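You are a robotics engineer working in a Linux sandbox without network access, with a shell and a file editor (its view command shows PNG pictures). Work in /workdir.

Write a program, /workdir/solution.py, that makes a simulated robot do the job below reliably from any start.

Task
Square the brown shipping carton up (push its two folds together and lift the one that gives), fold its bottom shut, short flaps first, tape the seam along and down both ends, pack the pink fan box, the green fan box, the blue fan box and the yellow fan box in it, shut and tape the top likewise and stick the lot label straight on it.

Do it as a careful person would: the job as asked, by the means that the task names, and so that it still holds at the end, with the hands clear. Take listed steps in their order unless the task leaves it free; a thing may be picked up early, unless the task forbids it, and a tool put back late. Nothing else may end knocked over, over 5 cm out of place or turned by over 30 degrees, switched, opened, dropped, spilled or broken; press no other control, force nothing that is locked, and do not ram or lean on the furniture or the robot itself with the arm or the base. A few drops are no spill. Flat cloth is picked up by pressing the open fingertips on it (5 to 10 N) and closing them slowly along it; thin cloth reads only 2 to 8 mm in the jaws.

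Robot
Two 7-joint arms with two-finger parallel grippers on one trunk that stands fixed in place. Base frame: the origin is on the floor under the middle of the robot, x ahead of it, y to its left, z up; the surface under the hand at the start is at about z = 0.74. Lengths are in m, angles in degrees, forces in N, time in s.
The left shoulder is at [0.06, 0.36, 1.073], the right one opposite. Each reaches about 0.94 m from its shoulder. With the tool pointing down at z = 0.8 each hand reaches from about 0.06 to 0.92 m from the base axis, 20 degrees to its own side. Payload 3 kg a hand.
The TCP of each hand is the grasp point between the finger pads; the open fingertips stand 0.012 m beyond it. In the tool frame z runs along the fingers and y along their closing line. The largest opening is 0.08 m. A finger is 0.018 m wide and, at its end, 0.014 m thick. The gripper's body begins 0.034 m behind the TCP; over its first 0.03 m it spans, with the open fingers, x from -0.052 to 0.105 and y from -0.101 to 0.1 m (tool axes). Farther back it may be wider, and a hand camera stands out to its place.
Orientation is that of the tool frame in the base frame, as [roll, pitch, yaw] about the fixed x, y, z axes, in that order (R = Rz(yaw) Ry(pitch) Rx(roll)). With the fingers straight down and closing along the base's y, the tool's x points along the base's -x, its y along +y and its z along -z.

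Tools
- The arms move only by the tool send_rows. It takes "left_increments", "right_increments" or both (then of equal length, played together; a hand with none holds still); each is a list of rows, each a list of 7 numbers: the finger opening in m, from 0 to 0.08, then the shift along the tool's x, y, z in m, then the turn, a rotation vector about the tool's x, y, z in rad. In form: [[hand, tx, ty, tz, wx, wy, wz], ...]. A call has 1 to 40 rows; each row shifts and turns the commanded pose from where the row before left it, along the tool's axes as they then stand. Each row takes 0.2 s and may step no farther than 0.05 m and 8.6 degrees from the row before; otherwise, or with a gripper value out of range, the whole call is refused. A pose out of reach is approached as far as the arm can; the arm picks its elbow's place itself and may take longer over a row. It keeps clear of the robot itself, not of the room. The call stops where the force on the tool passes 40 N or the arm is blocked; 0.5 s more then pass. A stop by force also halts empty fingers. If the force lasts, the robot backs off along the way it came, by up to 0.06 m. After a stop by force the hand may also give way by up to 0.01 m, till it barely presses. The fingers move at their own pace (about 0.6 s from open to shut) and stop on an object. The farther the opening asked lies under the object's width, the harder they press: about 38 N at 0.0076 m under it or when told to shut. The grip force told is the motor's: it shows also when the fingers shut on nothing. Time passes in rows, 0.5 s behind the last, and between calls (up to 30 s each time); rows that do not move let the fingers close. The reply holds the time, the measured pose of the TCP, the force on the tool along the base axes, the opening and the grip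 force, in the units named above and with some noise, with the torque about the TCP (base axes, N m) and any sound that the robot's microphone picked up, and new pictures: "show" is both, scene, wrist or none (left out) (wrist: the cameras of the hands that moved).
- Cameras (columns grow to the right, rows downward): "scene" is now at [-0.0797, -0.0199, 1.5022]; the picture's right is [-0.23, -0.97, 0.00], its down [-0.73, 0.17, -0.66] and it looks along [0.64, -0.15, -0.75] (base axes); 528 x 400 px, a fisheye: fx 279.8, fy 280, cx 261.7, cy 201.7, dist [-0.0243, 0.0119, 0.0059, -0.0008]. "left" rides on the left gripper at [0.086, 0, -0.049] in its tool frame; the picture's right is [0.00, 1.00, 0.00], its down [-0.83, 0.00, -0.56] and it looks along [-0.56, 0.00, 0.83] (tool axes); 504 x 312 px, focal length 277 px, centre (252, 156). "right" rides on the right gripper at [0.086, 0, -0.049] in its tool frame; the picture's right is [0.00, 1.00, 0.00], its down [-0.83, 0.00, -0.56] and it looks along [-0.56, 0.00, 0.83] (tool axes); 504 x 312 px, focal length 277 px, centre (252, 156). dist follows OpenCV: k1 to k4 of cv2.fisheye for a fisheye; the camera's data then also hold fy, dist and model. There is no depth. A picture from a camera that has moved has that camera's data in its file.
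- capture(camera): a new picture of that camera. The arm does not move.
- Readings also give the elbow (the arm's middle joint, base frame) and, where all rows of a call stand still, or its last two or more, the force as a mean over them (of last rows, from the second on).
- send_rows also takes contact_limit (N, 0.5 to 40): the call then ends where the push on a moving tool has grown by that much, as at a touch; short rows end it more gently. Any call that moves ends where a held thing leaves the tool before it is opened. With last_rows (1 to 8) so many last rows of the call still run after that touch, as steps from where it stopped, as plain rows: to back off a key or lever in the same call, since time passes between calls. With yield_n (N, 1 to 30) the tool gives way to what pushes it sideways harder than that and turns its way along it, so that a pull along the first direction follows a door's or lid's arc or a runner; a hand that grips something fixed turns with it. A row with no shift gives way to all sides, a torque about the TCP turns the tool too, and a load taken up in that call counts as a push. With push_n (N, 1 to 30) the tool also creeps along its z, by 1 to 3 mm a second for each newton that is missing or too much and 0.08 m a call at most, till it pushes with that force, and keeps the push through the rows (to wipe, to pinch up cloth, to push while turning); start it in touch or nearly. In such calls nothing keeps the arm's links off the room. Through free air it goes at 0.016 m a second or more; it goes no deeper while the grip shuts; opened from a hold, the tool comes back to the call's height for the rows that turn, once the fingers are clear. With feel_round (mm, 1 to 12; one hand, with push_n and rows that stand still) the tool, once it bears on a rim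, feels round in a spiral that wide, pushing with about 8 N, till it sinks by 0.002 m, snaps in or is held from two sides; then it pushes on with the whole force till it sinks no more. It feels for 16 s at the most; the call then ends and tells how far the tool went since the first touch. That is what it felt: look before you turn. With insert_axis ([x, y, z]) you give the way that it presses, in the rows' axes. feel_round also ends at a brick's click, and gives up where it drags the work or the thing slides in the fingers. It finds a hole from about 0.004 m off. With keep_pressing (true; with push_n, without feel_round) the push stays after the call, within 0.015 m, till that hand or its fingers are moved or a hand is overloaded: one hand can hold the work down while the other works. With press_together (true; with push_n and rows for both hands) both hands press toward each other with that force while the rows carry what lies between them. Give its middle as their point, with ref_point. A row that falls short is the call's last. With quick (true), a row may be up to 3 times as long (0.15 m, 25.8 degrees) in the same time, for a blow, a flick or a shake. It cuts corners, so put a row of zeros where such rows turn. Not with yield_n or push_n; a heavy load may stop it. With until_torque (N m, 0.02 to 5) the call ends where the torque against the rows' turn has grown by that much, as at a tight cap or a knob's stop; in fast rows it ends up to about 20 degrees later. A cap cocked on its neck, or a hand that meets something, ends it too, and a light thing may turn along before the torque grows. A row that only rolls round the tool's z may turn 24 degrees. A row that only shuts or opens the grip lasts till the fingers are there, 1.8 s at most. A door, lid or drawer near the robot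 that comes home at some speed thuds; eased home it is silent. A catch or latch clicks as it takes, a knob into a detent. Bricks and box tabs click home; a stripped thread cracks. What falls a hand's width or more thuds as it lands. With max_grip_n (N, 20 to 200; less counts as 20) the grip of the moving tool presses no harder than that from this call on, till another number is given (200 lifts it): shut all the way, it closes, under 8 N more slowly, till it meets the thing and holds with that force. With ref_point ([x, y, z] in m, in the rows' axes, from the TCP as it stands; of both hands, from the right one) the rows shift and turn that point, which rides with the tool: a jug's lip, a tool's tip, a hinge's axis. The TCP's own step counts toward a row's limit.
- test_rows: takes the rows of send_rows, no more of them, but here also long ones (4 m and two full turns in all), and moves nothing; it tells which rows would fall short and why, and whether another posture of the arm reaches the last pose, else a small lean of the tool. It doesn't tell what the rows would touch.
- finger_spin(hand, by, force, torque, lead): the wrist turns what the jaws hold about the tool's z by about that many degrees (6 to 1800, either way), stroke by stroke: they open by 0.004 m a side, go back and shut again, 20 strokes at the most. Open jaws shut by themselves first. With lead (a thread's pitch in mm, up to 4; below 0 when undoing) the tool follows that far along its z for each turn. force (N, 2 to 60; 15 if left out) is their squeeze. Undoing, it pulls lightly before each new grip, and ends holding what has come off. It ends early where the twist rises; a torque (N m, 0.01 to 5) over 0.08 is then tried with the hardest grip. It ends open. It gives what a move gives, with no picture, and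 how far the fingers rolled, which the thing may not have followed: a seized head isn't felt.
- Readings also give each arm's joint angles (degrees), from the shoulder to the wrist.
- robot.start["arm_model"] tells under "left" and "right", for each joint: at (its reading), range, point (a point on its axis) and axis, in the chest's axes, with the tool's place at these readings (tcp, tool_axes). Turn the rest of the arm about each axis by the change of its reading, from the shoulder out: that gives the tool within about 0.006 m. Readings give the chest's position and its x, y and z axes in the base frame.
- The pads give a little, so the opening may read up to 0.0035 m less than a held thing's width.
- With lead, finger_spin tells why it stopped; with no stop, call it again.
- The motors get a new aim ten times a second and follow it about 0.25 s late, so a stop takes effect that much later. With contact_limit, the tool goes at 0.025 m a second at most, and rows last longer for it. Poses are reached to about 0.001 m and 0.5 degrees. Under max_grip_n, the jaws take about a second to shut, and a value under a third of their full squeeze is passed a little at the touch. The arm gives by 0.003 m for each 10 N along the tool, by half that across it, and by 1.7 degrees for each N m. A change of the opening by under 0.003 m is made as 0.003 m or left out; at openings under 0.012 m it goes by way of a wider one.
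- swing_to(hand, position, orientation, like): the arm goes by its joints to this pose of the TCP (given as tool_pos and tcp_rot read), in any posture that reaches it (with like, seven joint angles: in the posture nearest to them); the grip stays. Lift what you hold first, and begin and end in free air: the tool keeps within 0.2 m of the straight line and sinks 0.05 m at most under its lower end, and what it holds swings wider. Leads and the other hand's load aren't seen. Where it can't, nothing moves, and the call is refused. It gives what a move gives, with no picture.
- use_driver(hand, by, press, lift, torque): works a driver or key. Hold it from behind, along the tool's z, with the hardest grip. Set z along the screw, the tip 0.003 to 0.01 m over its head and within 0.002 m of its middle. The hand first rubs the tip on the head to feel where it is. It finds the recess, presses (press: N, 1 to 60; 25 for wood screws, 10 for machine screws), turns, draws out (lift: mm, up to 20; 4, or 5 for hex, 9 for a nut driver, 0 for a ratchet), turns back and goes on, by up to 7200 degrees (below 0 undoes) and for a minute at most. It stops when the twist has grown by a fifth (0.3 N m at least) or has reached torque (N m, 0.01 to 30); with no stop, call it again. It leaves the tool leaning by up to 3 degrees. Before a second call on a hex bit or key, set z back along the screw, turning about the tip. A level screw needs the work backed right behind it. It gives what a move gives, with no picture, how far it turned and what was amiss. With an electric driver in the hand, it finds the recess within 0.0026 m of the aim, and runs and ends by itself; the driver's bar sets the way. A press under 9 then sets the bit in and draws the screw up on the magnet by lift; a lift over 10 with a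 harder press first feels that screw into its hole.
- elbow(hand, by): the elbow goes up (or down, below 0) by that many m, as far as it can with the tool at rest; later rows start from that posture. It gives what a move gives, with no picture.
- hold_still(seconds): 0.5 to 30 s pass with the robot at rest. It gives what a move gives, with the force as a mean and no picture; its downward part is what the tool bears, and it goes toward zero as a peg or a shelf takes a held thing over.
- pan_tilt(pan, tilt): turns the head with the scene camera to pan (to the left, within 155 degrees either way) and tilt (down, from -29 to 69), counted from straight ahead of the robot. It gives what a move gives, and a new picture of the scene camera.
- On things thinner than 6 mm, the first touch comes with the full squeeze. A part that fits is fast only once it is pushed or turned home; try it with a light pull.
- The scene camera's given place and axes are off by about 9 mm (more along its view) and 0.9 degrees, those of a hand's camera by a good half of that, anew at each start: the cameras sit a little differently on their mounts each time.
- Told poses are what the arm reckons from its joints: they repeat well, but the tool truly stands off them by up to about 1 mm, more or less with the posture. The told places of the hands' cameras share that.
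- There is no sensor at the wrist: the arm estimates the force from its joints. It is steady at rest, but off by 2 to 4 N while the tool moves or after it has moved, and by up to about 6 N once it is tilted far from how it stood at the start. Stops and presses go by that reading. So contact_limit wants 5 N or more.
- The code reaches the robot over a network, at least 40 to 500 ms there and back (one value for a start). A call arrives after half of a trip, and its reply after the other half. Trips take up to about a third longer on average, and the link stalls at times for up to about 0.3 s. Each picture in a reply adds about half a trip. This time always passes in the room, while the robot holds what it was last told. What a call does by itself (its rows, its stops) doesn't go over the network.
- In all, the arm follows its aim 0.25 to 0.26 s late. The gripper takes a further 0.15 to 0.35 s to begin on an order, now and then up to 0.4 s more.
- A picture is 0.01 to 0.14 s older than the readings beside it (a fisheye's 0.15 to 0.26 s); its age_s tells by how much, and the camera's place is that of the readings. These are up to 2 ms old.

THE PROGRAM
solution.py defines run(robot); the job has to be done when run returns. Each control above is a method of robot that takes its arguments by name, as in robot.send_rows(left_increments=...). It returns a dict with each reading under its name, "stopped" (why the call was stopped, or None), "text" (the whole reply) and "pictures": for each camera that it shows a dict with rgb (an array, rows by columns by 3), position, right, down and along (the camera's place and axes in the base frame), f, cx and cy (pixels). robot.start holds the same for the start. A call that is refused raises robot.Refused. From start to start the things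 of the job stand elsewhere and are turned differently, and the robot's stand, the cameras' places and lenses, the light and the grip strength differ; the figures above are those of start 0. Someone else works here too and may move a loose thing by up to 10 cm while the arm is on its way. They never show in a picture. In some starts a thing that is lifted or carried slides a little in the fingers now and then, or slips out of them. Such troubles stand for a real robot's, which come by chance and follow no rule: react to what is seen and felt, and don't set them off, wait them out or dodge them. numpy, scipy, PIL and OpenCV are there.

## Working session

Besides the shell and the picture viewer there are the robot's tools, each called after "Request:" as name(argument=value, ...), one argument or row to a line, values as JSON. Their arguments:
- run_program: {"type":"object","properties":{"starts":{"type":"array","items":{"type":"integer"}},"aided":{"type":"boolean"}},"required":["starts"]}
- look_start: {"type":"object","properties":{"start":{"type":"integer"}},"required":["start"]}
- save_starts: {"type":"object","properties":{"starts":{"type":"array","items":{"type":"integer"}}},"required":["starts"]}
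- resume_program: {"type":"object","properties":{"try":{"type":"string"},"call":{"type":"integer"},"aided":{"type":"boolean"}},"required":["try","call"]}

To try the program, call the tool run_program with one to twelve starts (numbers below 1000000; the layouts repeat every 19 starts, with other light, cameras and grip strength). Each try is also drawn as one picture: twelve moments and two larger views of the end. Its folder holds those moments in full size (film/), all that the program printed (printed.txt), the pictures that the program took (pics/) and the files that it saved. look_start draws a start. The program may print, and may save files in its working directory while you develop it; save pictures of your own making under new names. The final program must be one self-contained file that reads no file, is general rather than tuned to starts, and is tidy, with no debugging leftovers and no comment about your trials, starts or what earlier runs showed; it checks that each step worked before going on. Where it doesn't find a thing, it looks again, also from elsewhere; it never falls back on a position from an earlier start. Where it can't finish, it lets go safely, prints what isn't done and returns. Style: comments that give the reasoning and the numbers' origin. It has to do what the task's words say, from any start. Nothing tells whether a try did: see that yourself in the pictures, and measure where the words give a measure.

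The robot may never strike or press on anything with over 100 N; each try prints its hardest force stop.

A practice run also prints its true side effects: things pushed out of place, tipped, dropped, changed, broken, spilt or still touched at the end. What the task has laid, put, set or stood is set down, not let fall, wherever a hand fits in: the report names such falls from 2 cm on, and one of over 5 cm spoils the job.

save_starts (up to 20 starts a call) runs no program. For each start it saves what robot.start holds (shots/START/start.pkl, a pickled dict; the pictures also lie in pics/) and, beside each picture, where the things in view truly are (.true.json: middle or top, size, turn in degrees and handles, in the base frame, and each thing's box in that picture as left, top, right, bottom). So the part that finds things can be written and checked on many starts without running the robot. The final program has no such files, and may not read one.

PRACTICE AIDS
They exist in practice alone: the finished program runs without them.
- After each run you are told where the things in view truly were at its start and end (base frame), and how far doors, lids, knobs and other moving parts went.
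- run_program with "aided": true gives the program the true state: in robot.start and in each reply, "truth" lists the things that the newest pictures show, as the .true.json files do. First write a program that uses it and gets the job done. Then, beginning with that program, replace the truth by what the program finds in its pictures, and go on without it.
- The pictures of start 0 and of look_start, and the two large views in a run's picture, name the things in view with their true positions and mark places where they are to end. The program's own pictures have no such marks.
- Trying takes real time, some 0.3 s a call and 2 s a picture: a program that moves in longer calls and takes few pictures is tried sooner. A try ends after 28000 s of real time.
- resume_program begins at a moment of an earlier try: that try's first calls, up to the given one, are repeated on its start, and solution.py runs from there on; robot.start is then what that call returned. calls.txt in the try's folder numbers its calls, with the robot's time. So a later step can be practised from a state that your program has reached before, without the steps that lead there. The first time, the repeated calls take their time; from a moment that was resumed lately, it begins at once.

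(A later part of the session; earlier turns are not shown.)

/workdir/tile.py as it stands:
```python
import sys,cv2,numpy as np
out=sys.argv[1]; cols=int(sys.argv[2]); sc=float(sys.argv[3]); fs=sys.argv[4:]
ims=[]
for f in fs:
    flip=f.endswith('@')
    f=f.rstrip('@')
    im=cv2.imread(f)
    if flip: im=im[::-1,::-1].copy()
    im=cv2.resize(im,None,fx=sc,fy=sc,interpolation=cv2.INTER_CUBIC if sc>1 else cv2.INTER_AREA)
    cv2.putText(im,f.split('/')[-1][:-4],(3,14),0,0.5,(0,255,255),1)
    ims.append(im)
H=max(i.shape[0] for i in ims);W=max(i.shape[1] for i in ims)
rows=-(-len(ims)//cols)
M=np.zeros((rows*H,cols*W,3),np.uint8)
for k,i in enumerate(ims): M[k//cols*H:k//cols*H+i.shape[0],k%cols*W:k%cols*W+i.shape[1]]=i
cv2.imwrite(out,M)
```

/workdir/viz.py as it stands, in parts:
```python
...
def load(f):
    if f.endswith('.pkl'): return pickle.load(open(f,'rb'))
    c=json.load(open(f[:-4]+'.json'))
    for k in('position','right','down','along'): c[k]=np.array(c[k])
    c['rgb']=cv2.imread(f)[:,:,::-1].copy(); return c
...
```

```bash
cd /workdir; python3 tile.py v/b.png 2 1.5 runs/053_start4/lw.png runs/053_start4/rw.png runs/053_start4/t2.png runs/053_start4/s3.png; cat runs/053_start4/printed.txt | cut -c1-200 | tail -32
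```

```text
centre in tool [-0.0503  0.0173  0.1231] delta 67.77526676068862 r 0.1329604566931581
start L [  54   44   -1  102  -12   -3 -168] R [  6  12  19 103  19  76  36] t 664.1
wall roller e,lat,h [-0.1295  0.0034 -0.0439] F [-7.1  1.3 -5.6] T 1.21 o 0.0221 LF [-0.7, 4.1, 20.3] rip
wall roller e,lat,h [-0.1286  0.0031 -0.0064] F [-5.3 -0.3 -5.1] T 1.03 o 0.0224 LF [-0.8, 3.7, 20.3] rip
30 roller e,lat,h [-0.1268  0.0037 -0.0007] F [-4.3  0.2 -3.1] T 1.12 o 0.0224 LF [-0.3, 4.2, 19.9] rip
60 roller e,lat,h [-0.1211  0.0038  0.0041] F [-2.9  0.3 -3.1] T 0.8 o 0.0224 LF [-0.8, 4.4, 20.5] 
90 roller e,lat,h [-0.1185  0.0033  0.008 ] F [-1.4  0.4 -3.2] T 0.42 o 0.0224 LF [-0.3, 4.3, 19.8] 
top roller e,lat,h [-0.0783  0.003   0.0105] F [-1.5  0.7  5. ] T 0.54 o 0.0221 LF [-0.2, 4.3, 20.1] rip
aside L [  60   18    1  127  -11   15 -162] R [  1   0  15 109  21  84  29] t 679.6
end roller e,lat,h [0.1132 0.0013 0.0063] F [1.2 1.1 0.7] T 1.3 o 0.0221 LF [0.0, 1.5, -1.6] rip, rip, rip, rip
held roller e,lat,h [0.1137 0.0017 0.006 ] F [0.5 0.7 0.9] T 1.16 o 0.0221 LF [-5.4, 11.3, 24.1] 
 L [  44   38    4  113  -13   -7 -173] R [-22  -2 -19 131  34  98 -42] t 700.4
(0.132, -0.001) roller e,lat,h [ 0.1352  0.002  -0.0063] F [-0.8  1.8 -6.1] T -0.44 o 0.0221 LF [-5.5, 10.7, 23.8] 
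(0.145, 0.0) roller e,lat,h [ 0.1445  0.0015 -0.0021] F [ 0.4  0.4 -5.9] T -0.34 o 0.0221 LF [-5.6, 11.6, 24.4] 
(0.14, -0.012) roller e,lat,h [ 0.1396  0.0012 -0.0147] F [-0.3 -0.1 -6.6] T -0.45 o 0.0221 LF [-5.4, 11.0, 23.9] 
-0.014 roller e,lat,h [ 0.1276  0.003  -0.0078] F [ 4.9  0.7 -4.4] T -1.18 o 0.0224 LF [-5.8, 11.4, 24.1] rip
-0.03 roller e,lat,h [ 0.1267  0.003  -0.0243] F [ 4.3  1.  -5. ] T -1.18 o 0.0224 LF [-5.7, 11.6, 24.4] rip
-0.043 roller e,lat,h [ 0.1259  0.0041 -0.0357] F [ 4.3 -0.3 -5.8] T -1.1 o 0.0224 LF [-5.3, 11.1, 24.3] rip
 L [  44   38    4  113  -13   -7 -173] R [-21  -1 -18 133  33  92 -43] t 710.7
off roller e,lat,h [ 0.2249  0.0029 -0.0448] F [ 0.6  0.8 -6.2] T -0.33 o 0.0224 LF [-6.0, 12.1, 24.9] snap
away roller e,lat,h [0.2507 0.0022 0.0475] F [-0.3  1.3 -6. ] T -0.23 o 0.0224 LF [0.4, 1.9, -2.4] 
go left [ 20  15   0 110   0  60  20] [ 19 -15   1 131   0  64  20] err [-0.2  0.2  0.2] [-0.1 -0.2 -0.1] 
ftf=90.3 rtf=90.0 rw=90.6 G[0.427, -0.442, 1.041] 70.0 90
{'centre': [0.427, -0.442, 1.041], 'yaw': 70.0, 'tilt': 90, 'foot_top_z': [0.875, 1.206], 'handles': [[0.412, -0.485, 1.124]]}
centre in tool [-0.0486  0.0134  0.1242] delta 68.64662857938048 r 0.13337245895559702
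nose | r [0.6638, -0.5192, 1.0184] F[-0.6, 0.8, -3.5] T[-0.28, 0.16, 0.03] o0.0221
laid | r [0.4582, -0.5551, 0.77] F[-3.5, -0.8, 6.8] T[-0.04, -0.34, -0.03] o0.0221
{'centre': [0.583, -0.517, 0.771], 'yaw': 10.0, 'tilt': 2, 'foot_top_z': [0.735, 0.806], 'handles': [[0.494, -0.549, 0.767]]}
{'centre': [0.584, -0.516, 0.769], 'yaw': 10.0, 'tilt': 0, 'foot_top_z': [0.74, 0.798], 'handles': [[0.495, -0.549, 0.769]]}
btf=90.3 ftf=90.3 rtf=90.0 rw=90.6 G[0.584, -0.516, 0.769] 10.0 0
go left [ 20  15   0 110   0  60  20] [ 21 -15  -1 131   0  64  20] err [0.  0.2 0. ] [-0.1  0.  -0.1] 
go right [-18  15   0 110   0  60 -18] [-16 -16  -2 132   0  64 -18] err [-0.1  0.2 -0.5] [ 0.3 -0.2  0.2] 
```

View /workdir/v/b.png

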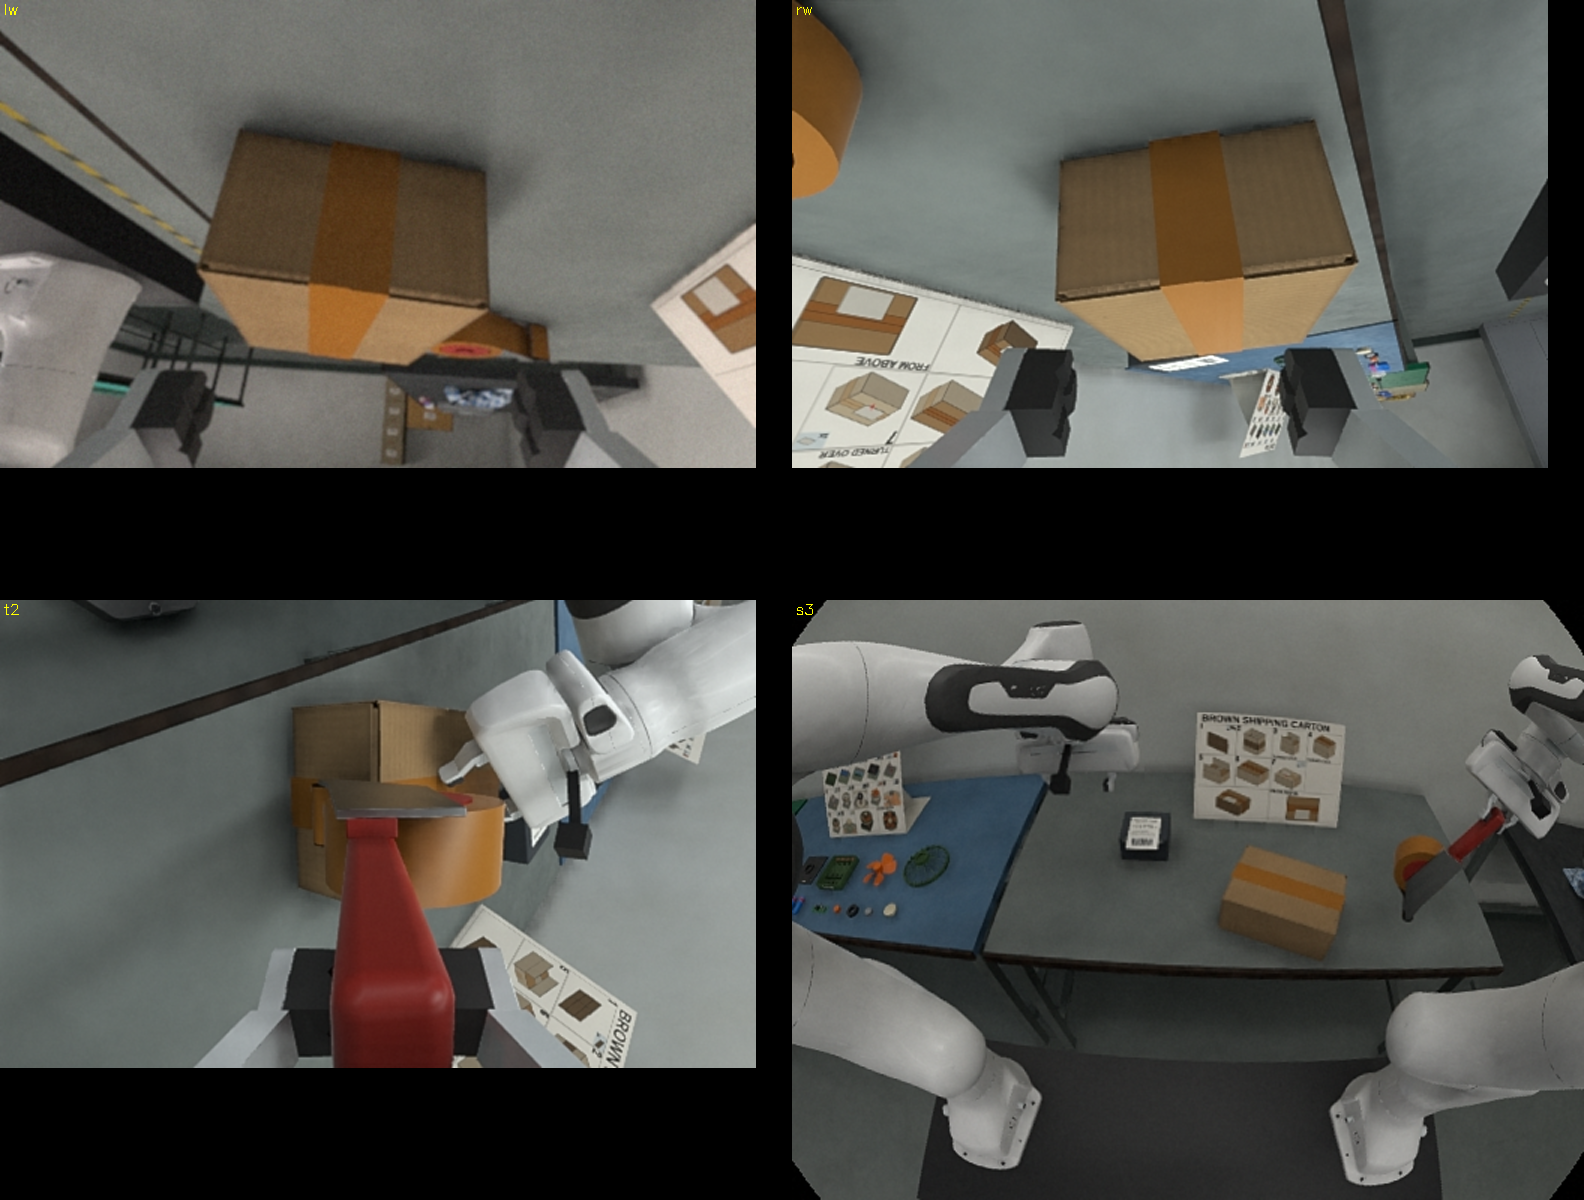

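```bash
cd /workdir; cat runs/*/printed.txt | grep -a -h -E "STOP|refused|Refused" | sed -e 's/[0-9]\+/N/g' | cut -c1-330 | sort | uniq -c | sort -rn | head -20; cat runs/045_start4/printed.txt | cut -c1-220 | head -40; python3 - <<'EOF'
import pickle
st=pickle.load(open('/workdir/shots/0/start.pkl','rb')); print([k for k in st])
EOF
```

```text
     11 STOP stopped in row N (right hand): the force on the tool passed its limit at N N (the readings are from after the stop); the commanded pose is now the measured one []
      8 STOP None ['left hand out of reach, approached as far as the arm can: row N (row N: joint N at its end (N is at the shoulder); short by N.N m and N.N degrees)']
      7 STOP None ['right hand out of reach, approached as far as the arm can: row N (row N: the arm would meet the other arm; short by N.N m and N.N degrees)']
      6 STOP None ["right hand out of reach, approached as far as the arm can: row N (row N: the arm would meet the robot's body; short by N.N m and N.N degrees)"]
      2 STOP stopped in row N (right hand): the force on the tool changed by as much as was asked; the commanded pose now lies on the row's line, as far along as the tool got []
      2 STOP stopped in row N (left hand): the force on the tool passed its limit at N N (the readings are from after the stop); the commanded pose is now the measured one []
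      2 STOP stopped in row N (left hand): the arm was blocked (hand on something outside); the commanded pose is now the measured one []
      2 STOP None ['left hand out of reach, approached as far as the arm can: row N (row N: the arm would meet the other arm; short by N.N m and N.N degrees)']
      2 Refused: null is not a number from -N to N
      2 Refused: it found no way there; nothing moved
      1 refused it found no way there; nothing moved
      1 STOP stopped in row N (right hand): the force on the tool changed by as much as was asked; the commanded pose now lies on the row's line, as far along as the tool got
      1 STOP stopped in row N (left hand): the held thing left the tool; the commanded pose is now the measured one []
      1 STOP stopped in row N (left hand): the arm was blocked; the commanded pose is now the measured one []
      1 STOP None ['left hand out of reach, approached as far as the arm can: row N (row N: the arm is stretched; short by N.N m and N.N degrees)']
      1 STOP None ['left hand out of reach, approached as far as the arm can: row N (row N: joint N, N at its end (N is at the shoulder); short by N.N m and N.N degrees)']
      1 Refused: N.N is not a number from N to N.N
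go left [ 28  15   0 110   0  60  28] [ 45  13 -17 132   7  35  23] err [0.5 0.  0. ] [-0.3 -0.   0.2] 
grip | l [0.5235, 0.1158, 0.7714] F[0.2, 1.5, -0.9] T[-0.28, 0.04, -0.1] o0.0442
[-0.12, 1.46, -1.24] [-1.87, 3.44, -3.39]
up | l [0.5236, 0.1149, 0.8306] F[-1.9, 3.4, -3.4] T[-0.42, -0.3, -0.07] o0.0442
go left [ 48  15   0 110   0  60  29] [42 40 10 74  6 61 27] err [-0.1 -0.5 -0.5] [ 0.25 -0.19 -0.1 ] 
in | l [0.5426, -0.2282, 0.8404] F[0.9, 3.8, -0.8] T[-0.46, 0.01, 0.18] o0.0442
low | l [0.5385, -0.2409, 0.7837] F[-1.4, 2.8, -2.1] T[-0.42, -0.35, 0.02] o0.0442
 L [43 59 10 72  5 43 25] R [-18 -16   0 132   0  64 -18] t 396.0
out | l [0.547, -0.2148, 0.831] F[-0.7, 2.1, -2.4] T[-0.29, -0.1, 0.13] o0.0582
{'pi': (np.float64(-0.036), np.float64(0.014), 0.766, 0, 0)} [0.604, -0.234, 0.792] -109.0
beside | l [0.5479, -0.2024, 0.7774] F[0.9, 2.3, 1.4] T[-0.28, 0.14, 0.18] o0.0
pushed | l [0.5393, -0.2293, 0.7787] F[-0.9, 5.8, 0.4] T[-0.77, -0.12, -0.06] o0.0798
{'pi': (np.float64(-0.094), np.float64(0.016), 0.766, -3, 0)} [0.603, -0.234, 0.792] -109.0
go left [  7  15   0 110   0  60 -97] [-12  22  19 120 -11  40 -90] err [ 0.1 -0.2 -0.5] [-0.15 -0.17  0.1 ] 
grip | l [0.6396, 0.2937, 0.7721] F[-1.5, 2.7, -1.3] T[-0.29, -0.24, 0.05] o0.0442
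[-1.64, 2.71, -1.24] [0.08, 2.65, -1.94]
up | l [0.6393, 0.2939, 0.8314] F[0.1, 2.6, -2.0] T[-0.25, 0.08, 0.04] o0.0442
go left [ 52  15   0 110   0  60  33] [56 48 -8 55 -5 83 32] err [ 0.4  0.5 -0.8] [-0.06  0.13  0.1 ] 
in | l [0.5521, -0.2014, 0.84] F[-2.1, 3.1, -1.7] T[-0.31, -0.26, -0.16] o0.0442
low | l [0.5567, -0.1898, 0.7844] F[-1.6, 2.4, -2.1] T[-0.22, -0.25, -0.13] o0.0442
 L [56 61 -9 65 -3 61 34] R [-18 -16   0 132   0  64 -18] t 443.0
out | l [0.5474, -0.2151, 0.8309] F[-1.4, 2.3, -1.6] T[-0.42, 0.08, 0.17] o0.0582
{'pi': (np.float64(-0.094), np.float64(0.016), 0.766, -3, 0), 'gr': (np.float64(0.03), np.float64(0.013), 0.765, 1, 7)} [0.603, -0.234, 0.792] -109.0
beside | l [0.5409, -0.2247, 0.7778] F[-0.2, 3.3, -0.6] T[-0.45, -0.19, 0.08] o0.0
pushed | l [0.5492, -0.1993, 0.7783] F[-2.5, -1.0, 0.9] T[-0.05, -0.2, -0.01] o0.0798
{'pi': (np.float64(-0.094), np.float64(0.016), 0.766, -3, 0), 'gr': (np.float64(0.094), np.float64(0.015), 0.766, 4, 0)} [0.603, -0.234, 0.792] -109.0
go left [  4  15   0 110   0  60 -13] [  9   4  -5 144   1  32 -14] err [-0.2  0.2  0.1] [-0.12 -0.07 -0.  ] 
grip | l [0.5251, 0.3295, 0.7709] F[-0.6, 3.3, -1.3] T[-0.58, -0.21, 0.03] o0.0442
[-0.84, 3.8, -1.23] [-0.52, 2.85, -4.25]
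up | l [0.5254, 0.3297, 0.8308] F[-0.5, 2.9, -4.3] T[-0.27, -0.09, -0.13] o0.0442
go left [ 48  15   0 110   0  60  29] [41 39 10 74  5 61 27] err [0.3 0.7 0.9] [ 0.03 -0.22  0.  ] 
in | l [0.5422, -0.2282, 0.8397] F[-0.7, 1.7, -2.3] T[-0.41, -0.11, 0.13] o0.0442
low | l [0.5376, -0.2417, 0.7822] F[0.5, 1.9, -0.8] T[-0.13, 0.08, -0.09] o0.0442
 L [43 60 10 72  4 43 25] R [-18 -16   0 132   0  64 -18] t 489.7
out | l [0.5469, -0.2162, 0.83] F[-1.0, 2.7, -1.7] T[-0.28, -0.18, -0.1] o0.0582
{'pi': (np.float64(-0.096), np.float64(0.017), 0.766, -1, 0), 'gr': (np.float64(0.094), np.float64(0.015), 0.766, 4, 0), 'bl': (np.float64(-0.033), np.float64(0.013), 0.766, 0, 10)} [0.603, -0.234, 0.792] -109.0
go left [  1  15   0 110   0  60  71] [ 2 36 -1 94  0 50 71] err [-0.2 -1.  -0.2] [0.03 0.09 0.  ] 
grip | l [0.7491, 0.3442, 0.7722] F[1.1, 2.4, 0.5] T[-0.55, 0.04, 0.13] o0.0442
[0.29, 2.29, -1.05] [-0.03, 3.18, -3.85]
up | l [0.7491, 0.3443, 0.8319] F[0.0, 3.2, -3.8] T[-0.32, -0.08, 0.26] o0.0442
['stopped', 'text', 'clock', 'left_tool_pos', 'left_tcp_rot', 'left_contact_force', 'left_wrist_torque', 'left_opening', 'left_finger_force', 'left_joint angles', 'left_elbow', 'right_tool_pos', 'right_tcp_rot', 'right_contact_force', 'right_wrist_torque', 'right_opening', 'right_finger_force', 'right_joint angles', 'right_elbow', 'chest position', 'chest axes', 'head pan, tilt', 'pictures', 'arm_model']
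```

```bash
cd /workdir; cat runs/034_start4/printed.txt | cut -c1-250 | head -40; cat runs/051_start4/printed.txt | cut -c1-200 | head -30; cat runs/041_start4/solution.py | tail -12; cat runs/042_start4/printed.txt | cut -c1-250 | head -12
```

```text
go left [ 15  30   0 120  90  80 -70] [ -6   4  22 135 101  78 -50] err [0.  0.1 0.6] [-0.1 -0.2  0.1] 
go right [-24  30   0 120  90  80 -70] [-43  10  16 128  68 106 -50] err [-0.2  0.2 -0.1] [ 0.2 -0.1  0. ] 
near L [  1  35  22 124 104  71 -71] R [-35  33  16 127  67  90 -67] t 77.2
 | l [0.5203, -0.0227, 0.8887] F[-0.6, 3.9, -3.1] T[-0.37, 0.23, 0.32] o0.016 | r [0.5204, -0.304, 0.889] F[0.9, -1.9, -1.3] T[0.39, 0.13, 0.07] o0.016
[ 0.521  -0.023   0.8895] [ 0.521  -0.303   0.8895]
touch | l [0.521, -0.0278, 0.8891] F[-2.7, 13.6, -1.2] T[-0.59, 0.28, 0.38] o0.016 | r [0.5214, -0.2994, 0.8891] F[0.9, -12.8, -1.3] T[0.54, 0.22, 0.21] o0.016
turned | l [0.625, -0.0922, 0.9081] F[3.3, 11.1, -4.0] T[-0.52, 0.17, 0.34] o0.016 | r [0.5319, -0.3488, 0.9099] F[-3.2, -12.1, -2.2] T[0.66, 0.09, 0.15] o0.016
 L [ 8 53 20 85 75 74 46] R [-39  21  15 138  82  81  22] t 87.3
low | l [0.6248, -0.094, 0.8991] F[4.6, 12.3, 6.7] T[-0.4, 0.35, 0.33] o0.016 | r [0.5315, -0.3506, 0.8984] F[-5.2, -13.7, 0.7] T[0.48, 0.14, 0.25] o0.016
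out L [10 28 13 87 56 76 71] R [-42 -14  12 137  62  82  55] t 93.0
bbf=0.0 bw=89.8 fbf=0.1 lbf=0.0 ltf=0.0 lw=90.2 rbf=-0.0 rtf=-0.0 rw=90.2 C[0.439, -0.172, 0.876] -110.0 90 G[0.589, -0.511, 0.769] 10.0 0
{'left wall': ([0.563, -0.087, 0.876], 90.2), 'right wall': ([0.479, -0.316, 0.876], 90.2), 'back wall': ([0.603, -0.231, 0.876], 89.8)} [0.439, -0.172, 0.876] -110.0
go left [ 35  15   0 110   0  60  15] [36 22 -1 84  0 74 15] err [-0.   0.5 -0.4] [ 0.22  0.03 -0.2 ] 
go right [ -5  15   0 110   0  60  15] [ -5 -24   0 138   0  66  15] err [-0.1  0.2 -0.2] [-0.09  0.03  0.3 ] 
short L [35 25  0 93  0 61 15] R [ -4 -17   1 147   0  49  16] t 100.8
90 | l [0.5843, -0.1037, 0.9391] F[-2.1, -1.0, 4.8] T[-0.16, 0.0, 0.07] o0.0801 | r [0.507, -0.3168, 0.9391] F[1.2, 1.6, 3.3] T[0.31, 0.14, -0.08] o0.0798
deep | l [0.5916, -0.0822, 0.8971] F[-2.5, -3.4, -0.2] T[-0.23, -0.12, -0.13] o0.0801 | r [0.4983, -0.3383, 0.8971] F[1.7, 4.7, -0.9] T[0.2, 0.16, 0.05] o0.0801
bbf=0.0 btf=0.7 bw=89.9 fbf=0.1 ftf=1.3 ltf=0.0 lw=90.1 rbf=148.8 rtf=-0.0 rw=90.1 C[0.44, -0.172, 0.876] -110.0 90
bbf=0.0 btf=1.0 bw=90.0 fbf=0.1 lbf=90.6 ltf=0.0 lw=90.0 rbf=90.9 rtf=-0.0 rw=90.0 C[0.441, -0.172, 0.876] -110.0 90
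go right [   0   15    0  110    0   60 -160] [ -16   13   18   92    5   99 -158] err [-0.7  0.4  0.2] [ 0.07  0.19 -0.1 ] 
long L [ 45   4  14 117 -25  43  55] R [ -10   22   21   85    5   96 -149] t 138.9
84 | l [0.4835, -0.189, 0.9521] F[-6.7, 3.3, 4.7] T[-0.23, 0.01, 0.23] o0.0599 | r [0.558, -0.2148, 0.9513] F[5.1, -2.1, 4.6] T[0.06, 0.04, 0.02] o0.0594
bbf=80.5 btf=0.8 bw=90.1 fbf=79.1 ftf=1.6 ltf=0.0 lw=89.9 rbf=90.9 rtf=-0.0 rw=89.9 C[0.44, -0.172, 0.876] -110.0 90
bbf=47.2 btf=0.8 bw=90.2 fbf=46.4 ftf=1.5 ltf=0.0 lw=89.8 rbf=90.8 rtf=-0.0 rw=89.8 C[0.44, -0.172, 0.876] -110.0 90
go right [-20  15   0 110   0  60 -30] [-21 -15   1 131   0  64 -30] err [ 0.  -0.1 -0.3] [ 0.04 -0.2   0.2 ] 
long done L [ 46  14  10 111 -27  38  54] R [-21 -15   1 131   0  64 -30] t 166.6
{'left wall': ([0.564, -0.087, 0.876], 89.8), 'right wall': ([0.48, -0.316, 0.876], 89.8), 'back wall': ([0.603, -0.232, 0.876], 90.2)} [0.44, -0.172, 0.876] -110.0
hold L [ 38  31  19  96 -19  26  12] R [-21 -15   1 131   0  64 -31] t 169.5
h | l [0.4992, -0.27, 0.963] F[1.6, 3.8, 17.3] T[-0.42, -0.31, -0.08] o0.0801 | r [0.4997, -0.5198, 1.1001] F[-0.1, -0.7, -0.1] T[0.05, 0.11, -0.02] o0.0594
bbf=65.3 btf=1.0 bw=91.0 fbf=76.0 ftf=12.9 ltf=0.0 lw=89.0 rbf=90.7 rtf=-0.0 rw=89.0 C[0.423, -0.165, 0.874] -110.0 89
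h | l [0.5003, -0.2706, 0.9614] F[1.1, 6.7, 29.6] T[-0.47, -0.54, -0.31] o0.0801 | r [0.4997, -0.5196, 1.1003] F[0.0, -0.7, -0.1] T[0.03, 0.11, -0.02] o0.0594
bbf=66.0 btf=1.4 bw=91.0 fbf=77.3 ftf=12.4 ltf=0.0 lw=89.0 rbf=90.7 rtf=-0.0 rw=89.0 C[0.423, -0.166, 0.875] -110.0 89
gun up | r [0.6503, -0.5173, 1.0893] F[0.7, -0.7, -5.4] T[0.09, 0.44, -0.02] o0.0221
{'centre': [0.7, -0.491, 0.967], 'yaw': 10.0, 'tilt': 65, 'foot_top_z': [0.815, 1.118], 'handles': [[0.664, -0.515, 1.052]]}
centre in tool [-0.055   0.0174  0.1216] delta 65.68028879922583 r 0.13348250410703985
go left [ 18  30   0 120  90  80 -70] [ 35  28 -20  96  86  79  33] err [0.3 0.3 0.3] [-0.  -0.2 -0. ] 
go right [-32  30   0 120  90  80 -70] [-25  -9  -6 142  74  80  22] err [0.  0.  0.8] [ 0.2  0.1 -0.2] 
free [0.8, 0.8, 0.0, -0.9] [0.603, -0.234, 0.792] -109.0 90 [ 1.6 -0.3 -3.6] [-2.5  0.  -1.1] 0.0801
short [0.8, 0.8, 94.5, 97.1] [0.603, -0.234, 0.792] -109.0 90 [-4.   2.1  6. ] [ 6.1  2.  10. ] 0.0795
pinch [64.1, 0.8, 91.0, 93.2] [0.603, -0.234, 0.792] -109.0 90 [-1.   7.4  9.8] [ 2.7 12.4 17.8] 0.019
open [66.0, 0.8, 88.0, 88.7] [0.594, -0.231, 0.792] -110.0 90 [0.3 5.  1.4] [1.1 4.4 1.7] 0.0638
85 [82.4, 0.8, 89.6, 92.8] [0.594, -0.231, 0.792] -110.0 90 [0.8 0.9 6.9] [ 0.4  5.4 10.7] 0.0638
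 L [ 39  44 -11  99  94  72  33] R [-21  18   6 145  89  68  10] t 560.5
free [45.3, 0.8, 86.2, 87.7] [0.594, -0.231, 0.792] -110.0 90 [ 0.7 -2.3 -3. ] [-0.9  0.1 -1.6] 0.0636
go right [   0   15    0  110    0   60 -161] [ -16   12   18  110    5   82 -161] err [-0.2 -0.4 -0.2] [-0.1  0.1  0.1] 
anchor [90.3, 0.8, None, 90.0] [0.594, -0.231, 0.792] -110.0 90 [3.5 0.4 0.1] [-3.7 -1.7 11.5] 0.0636
go left [ 54  15   0 110   0  60  35] [ 55   0  -5 135 -29  27  55] err [-0.5  0.2  0.3] [0.1 0.2 0. ] 
30 [90.3, 35.0, None, 90.0] [0.594, -0.231, 0.792] -110.0 90 [ 4.2 -8.2  3.1] [-1.7 -1.8 13.7] 0.0594
86 [90.3, 82.8, None, 90.0] [0.594, -0.231, 0.792] -110.0 90 [ 2.5 -5.5  6.4] [-1.8 -2.  14. ] 0.0594
end [52.3, 47.4, None, 88.0] [0.594, -0.231, 0.792] -110.0 90 [ 2.8  0.1 -4.1] [-0.4  0.7 -1.5] 0.0594
go right [-20  15   0 110   0  60 -30] [-22 -15   1 130   0  64 -30] err [-0.3  0.3 -0.1] [0.2 0.1 0.1] 
    C=np.array([0.5215,-0.203,0]); a=70; e=az(a); f=np.cross(e,Z)
    turn(b,C-f*0.02+Z*0.90,a,C+f*0.0665+Z*0.8492,a); carton(b)
    turn(b,C+f*0.008+Z*0.890,a,C+f*0.061+Z*0.828,a); carton(b)
    go(b,'right',(np.array([0.5,-0.5,1.1]),DOWN)); print(A(b))
    R=frame(-Z,y=e)
    go(b,'left',(C+f*0.027+Z*1.05,R)); keep(b,'left','in0'); keep(b,'scene','s0')
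    T=truth(b.snap('scene')); print({k:v for k,v in T.items() if 'inside' in k or k==P_[:-1]})
    at=lambda de,df,z=0.78:(C+e*de+f*(0.027+df)+Z*z,R,0.05)
    b.move(left=at(0,0,0.95)); b.move(left=at(0,0),step=0.01); F(b,'in',['left']); JJ(b); print(A(b)); keep(b,'left','in1')
    for de,df in ((0,0.015),(0,-0.015),(0,0),(0.03,0),(-0.03,0),(0,0)):
        b.move(left=at(de,df),step=0.004); F(b,(de,df),['left']); print(A(b))
    b.move(left=at(0,0,1.0),step=0.02); print(A(b))
go left [ 17  30   0 120  90  80 -70] [ 12  28   5 101  86  91 -39] err [-0.2 -0.5  0.4] [ 0.19 -0.07 -0.1 ] 
go right [-34  30   0 120  90  80 -70] [-30  -6  -7 147  76 100 -52] err [-0.4 -0.1  0.3] [0.13 0.06 0.1 ] 
touch | l [0.5812, -0.0798, 0.8884] F[0.7, 14.6, 0.1] T[-0.21, 0.18, 0.55] o0.0199 | r [0.4888, -0.3353, 0.8886] F[-3.3, -13.9, 1.9] T[0.33, 0.23, 0.23] o0.0202
low | l [0.6267, -0.0963, 0.837] F[1.7, 11.8, 12.6] T[-0.79, 0.5, 0.18] o0.0202 | r [0.5327, -0.354, 0.8261] F[-6.1, -16.3, 5.5] T[0.61, 0.07, 0.16] o0.0199
out L [25 28 -8 86 65 81 68] R [-30 -13   1 137  60  81  56] t 366.1
{'right wall': ([0.482, -0.319, 0.792], 90.7), 'left wall': ([0.563, -0.089, 0.792], 90.7), 'back wall': ([0.441, -0.174, 0.792], 89.3)} [0.604, -0.234, 0.792] -109.0
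go right [-18  15   0 110   0  60 -18] [-18 -16   0 132   0  65 -18] err [ 0.2 -0.2  0. ] [0.2 0.3 0.2] 
btf=1.2 bw=89.3 ftf=0.8 ltf=0.0 lw=90.7 rbf=90.0 rtf=-0.0 rw=90.7 C[0.604, -0.234, 0.792] -109.0 90 G[0.585, -0.515, 0.769] 10.0 0
[ 0.6863 -0.2623  0.792 ] 71.0
[ 0.5217 -0.2057  0.    ]
go left [ 50  15   0 110   0  60  31] [50 42  0 60  0 78 31] err [ 0.  -0.1 -0.7] [ 0.09 -0.03  0.  ] 
{'brown shipping carton': {'name': 'brown shipping carton', 'centre': [0.604, -0.234, 0.792], 'size': [0.24, 0.101, 0.004], 'yaw': -109.0, 'tilt': 90, 'foot_top_z': [0.742, 0.843]}, 'brown shipping carton inside': {'name': 'brown shipping carton insi
```

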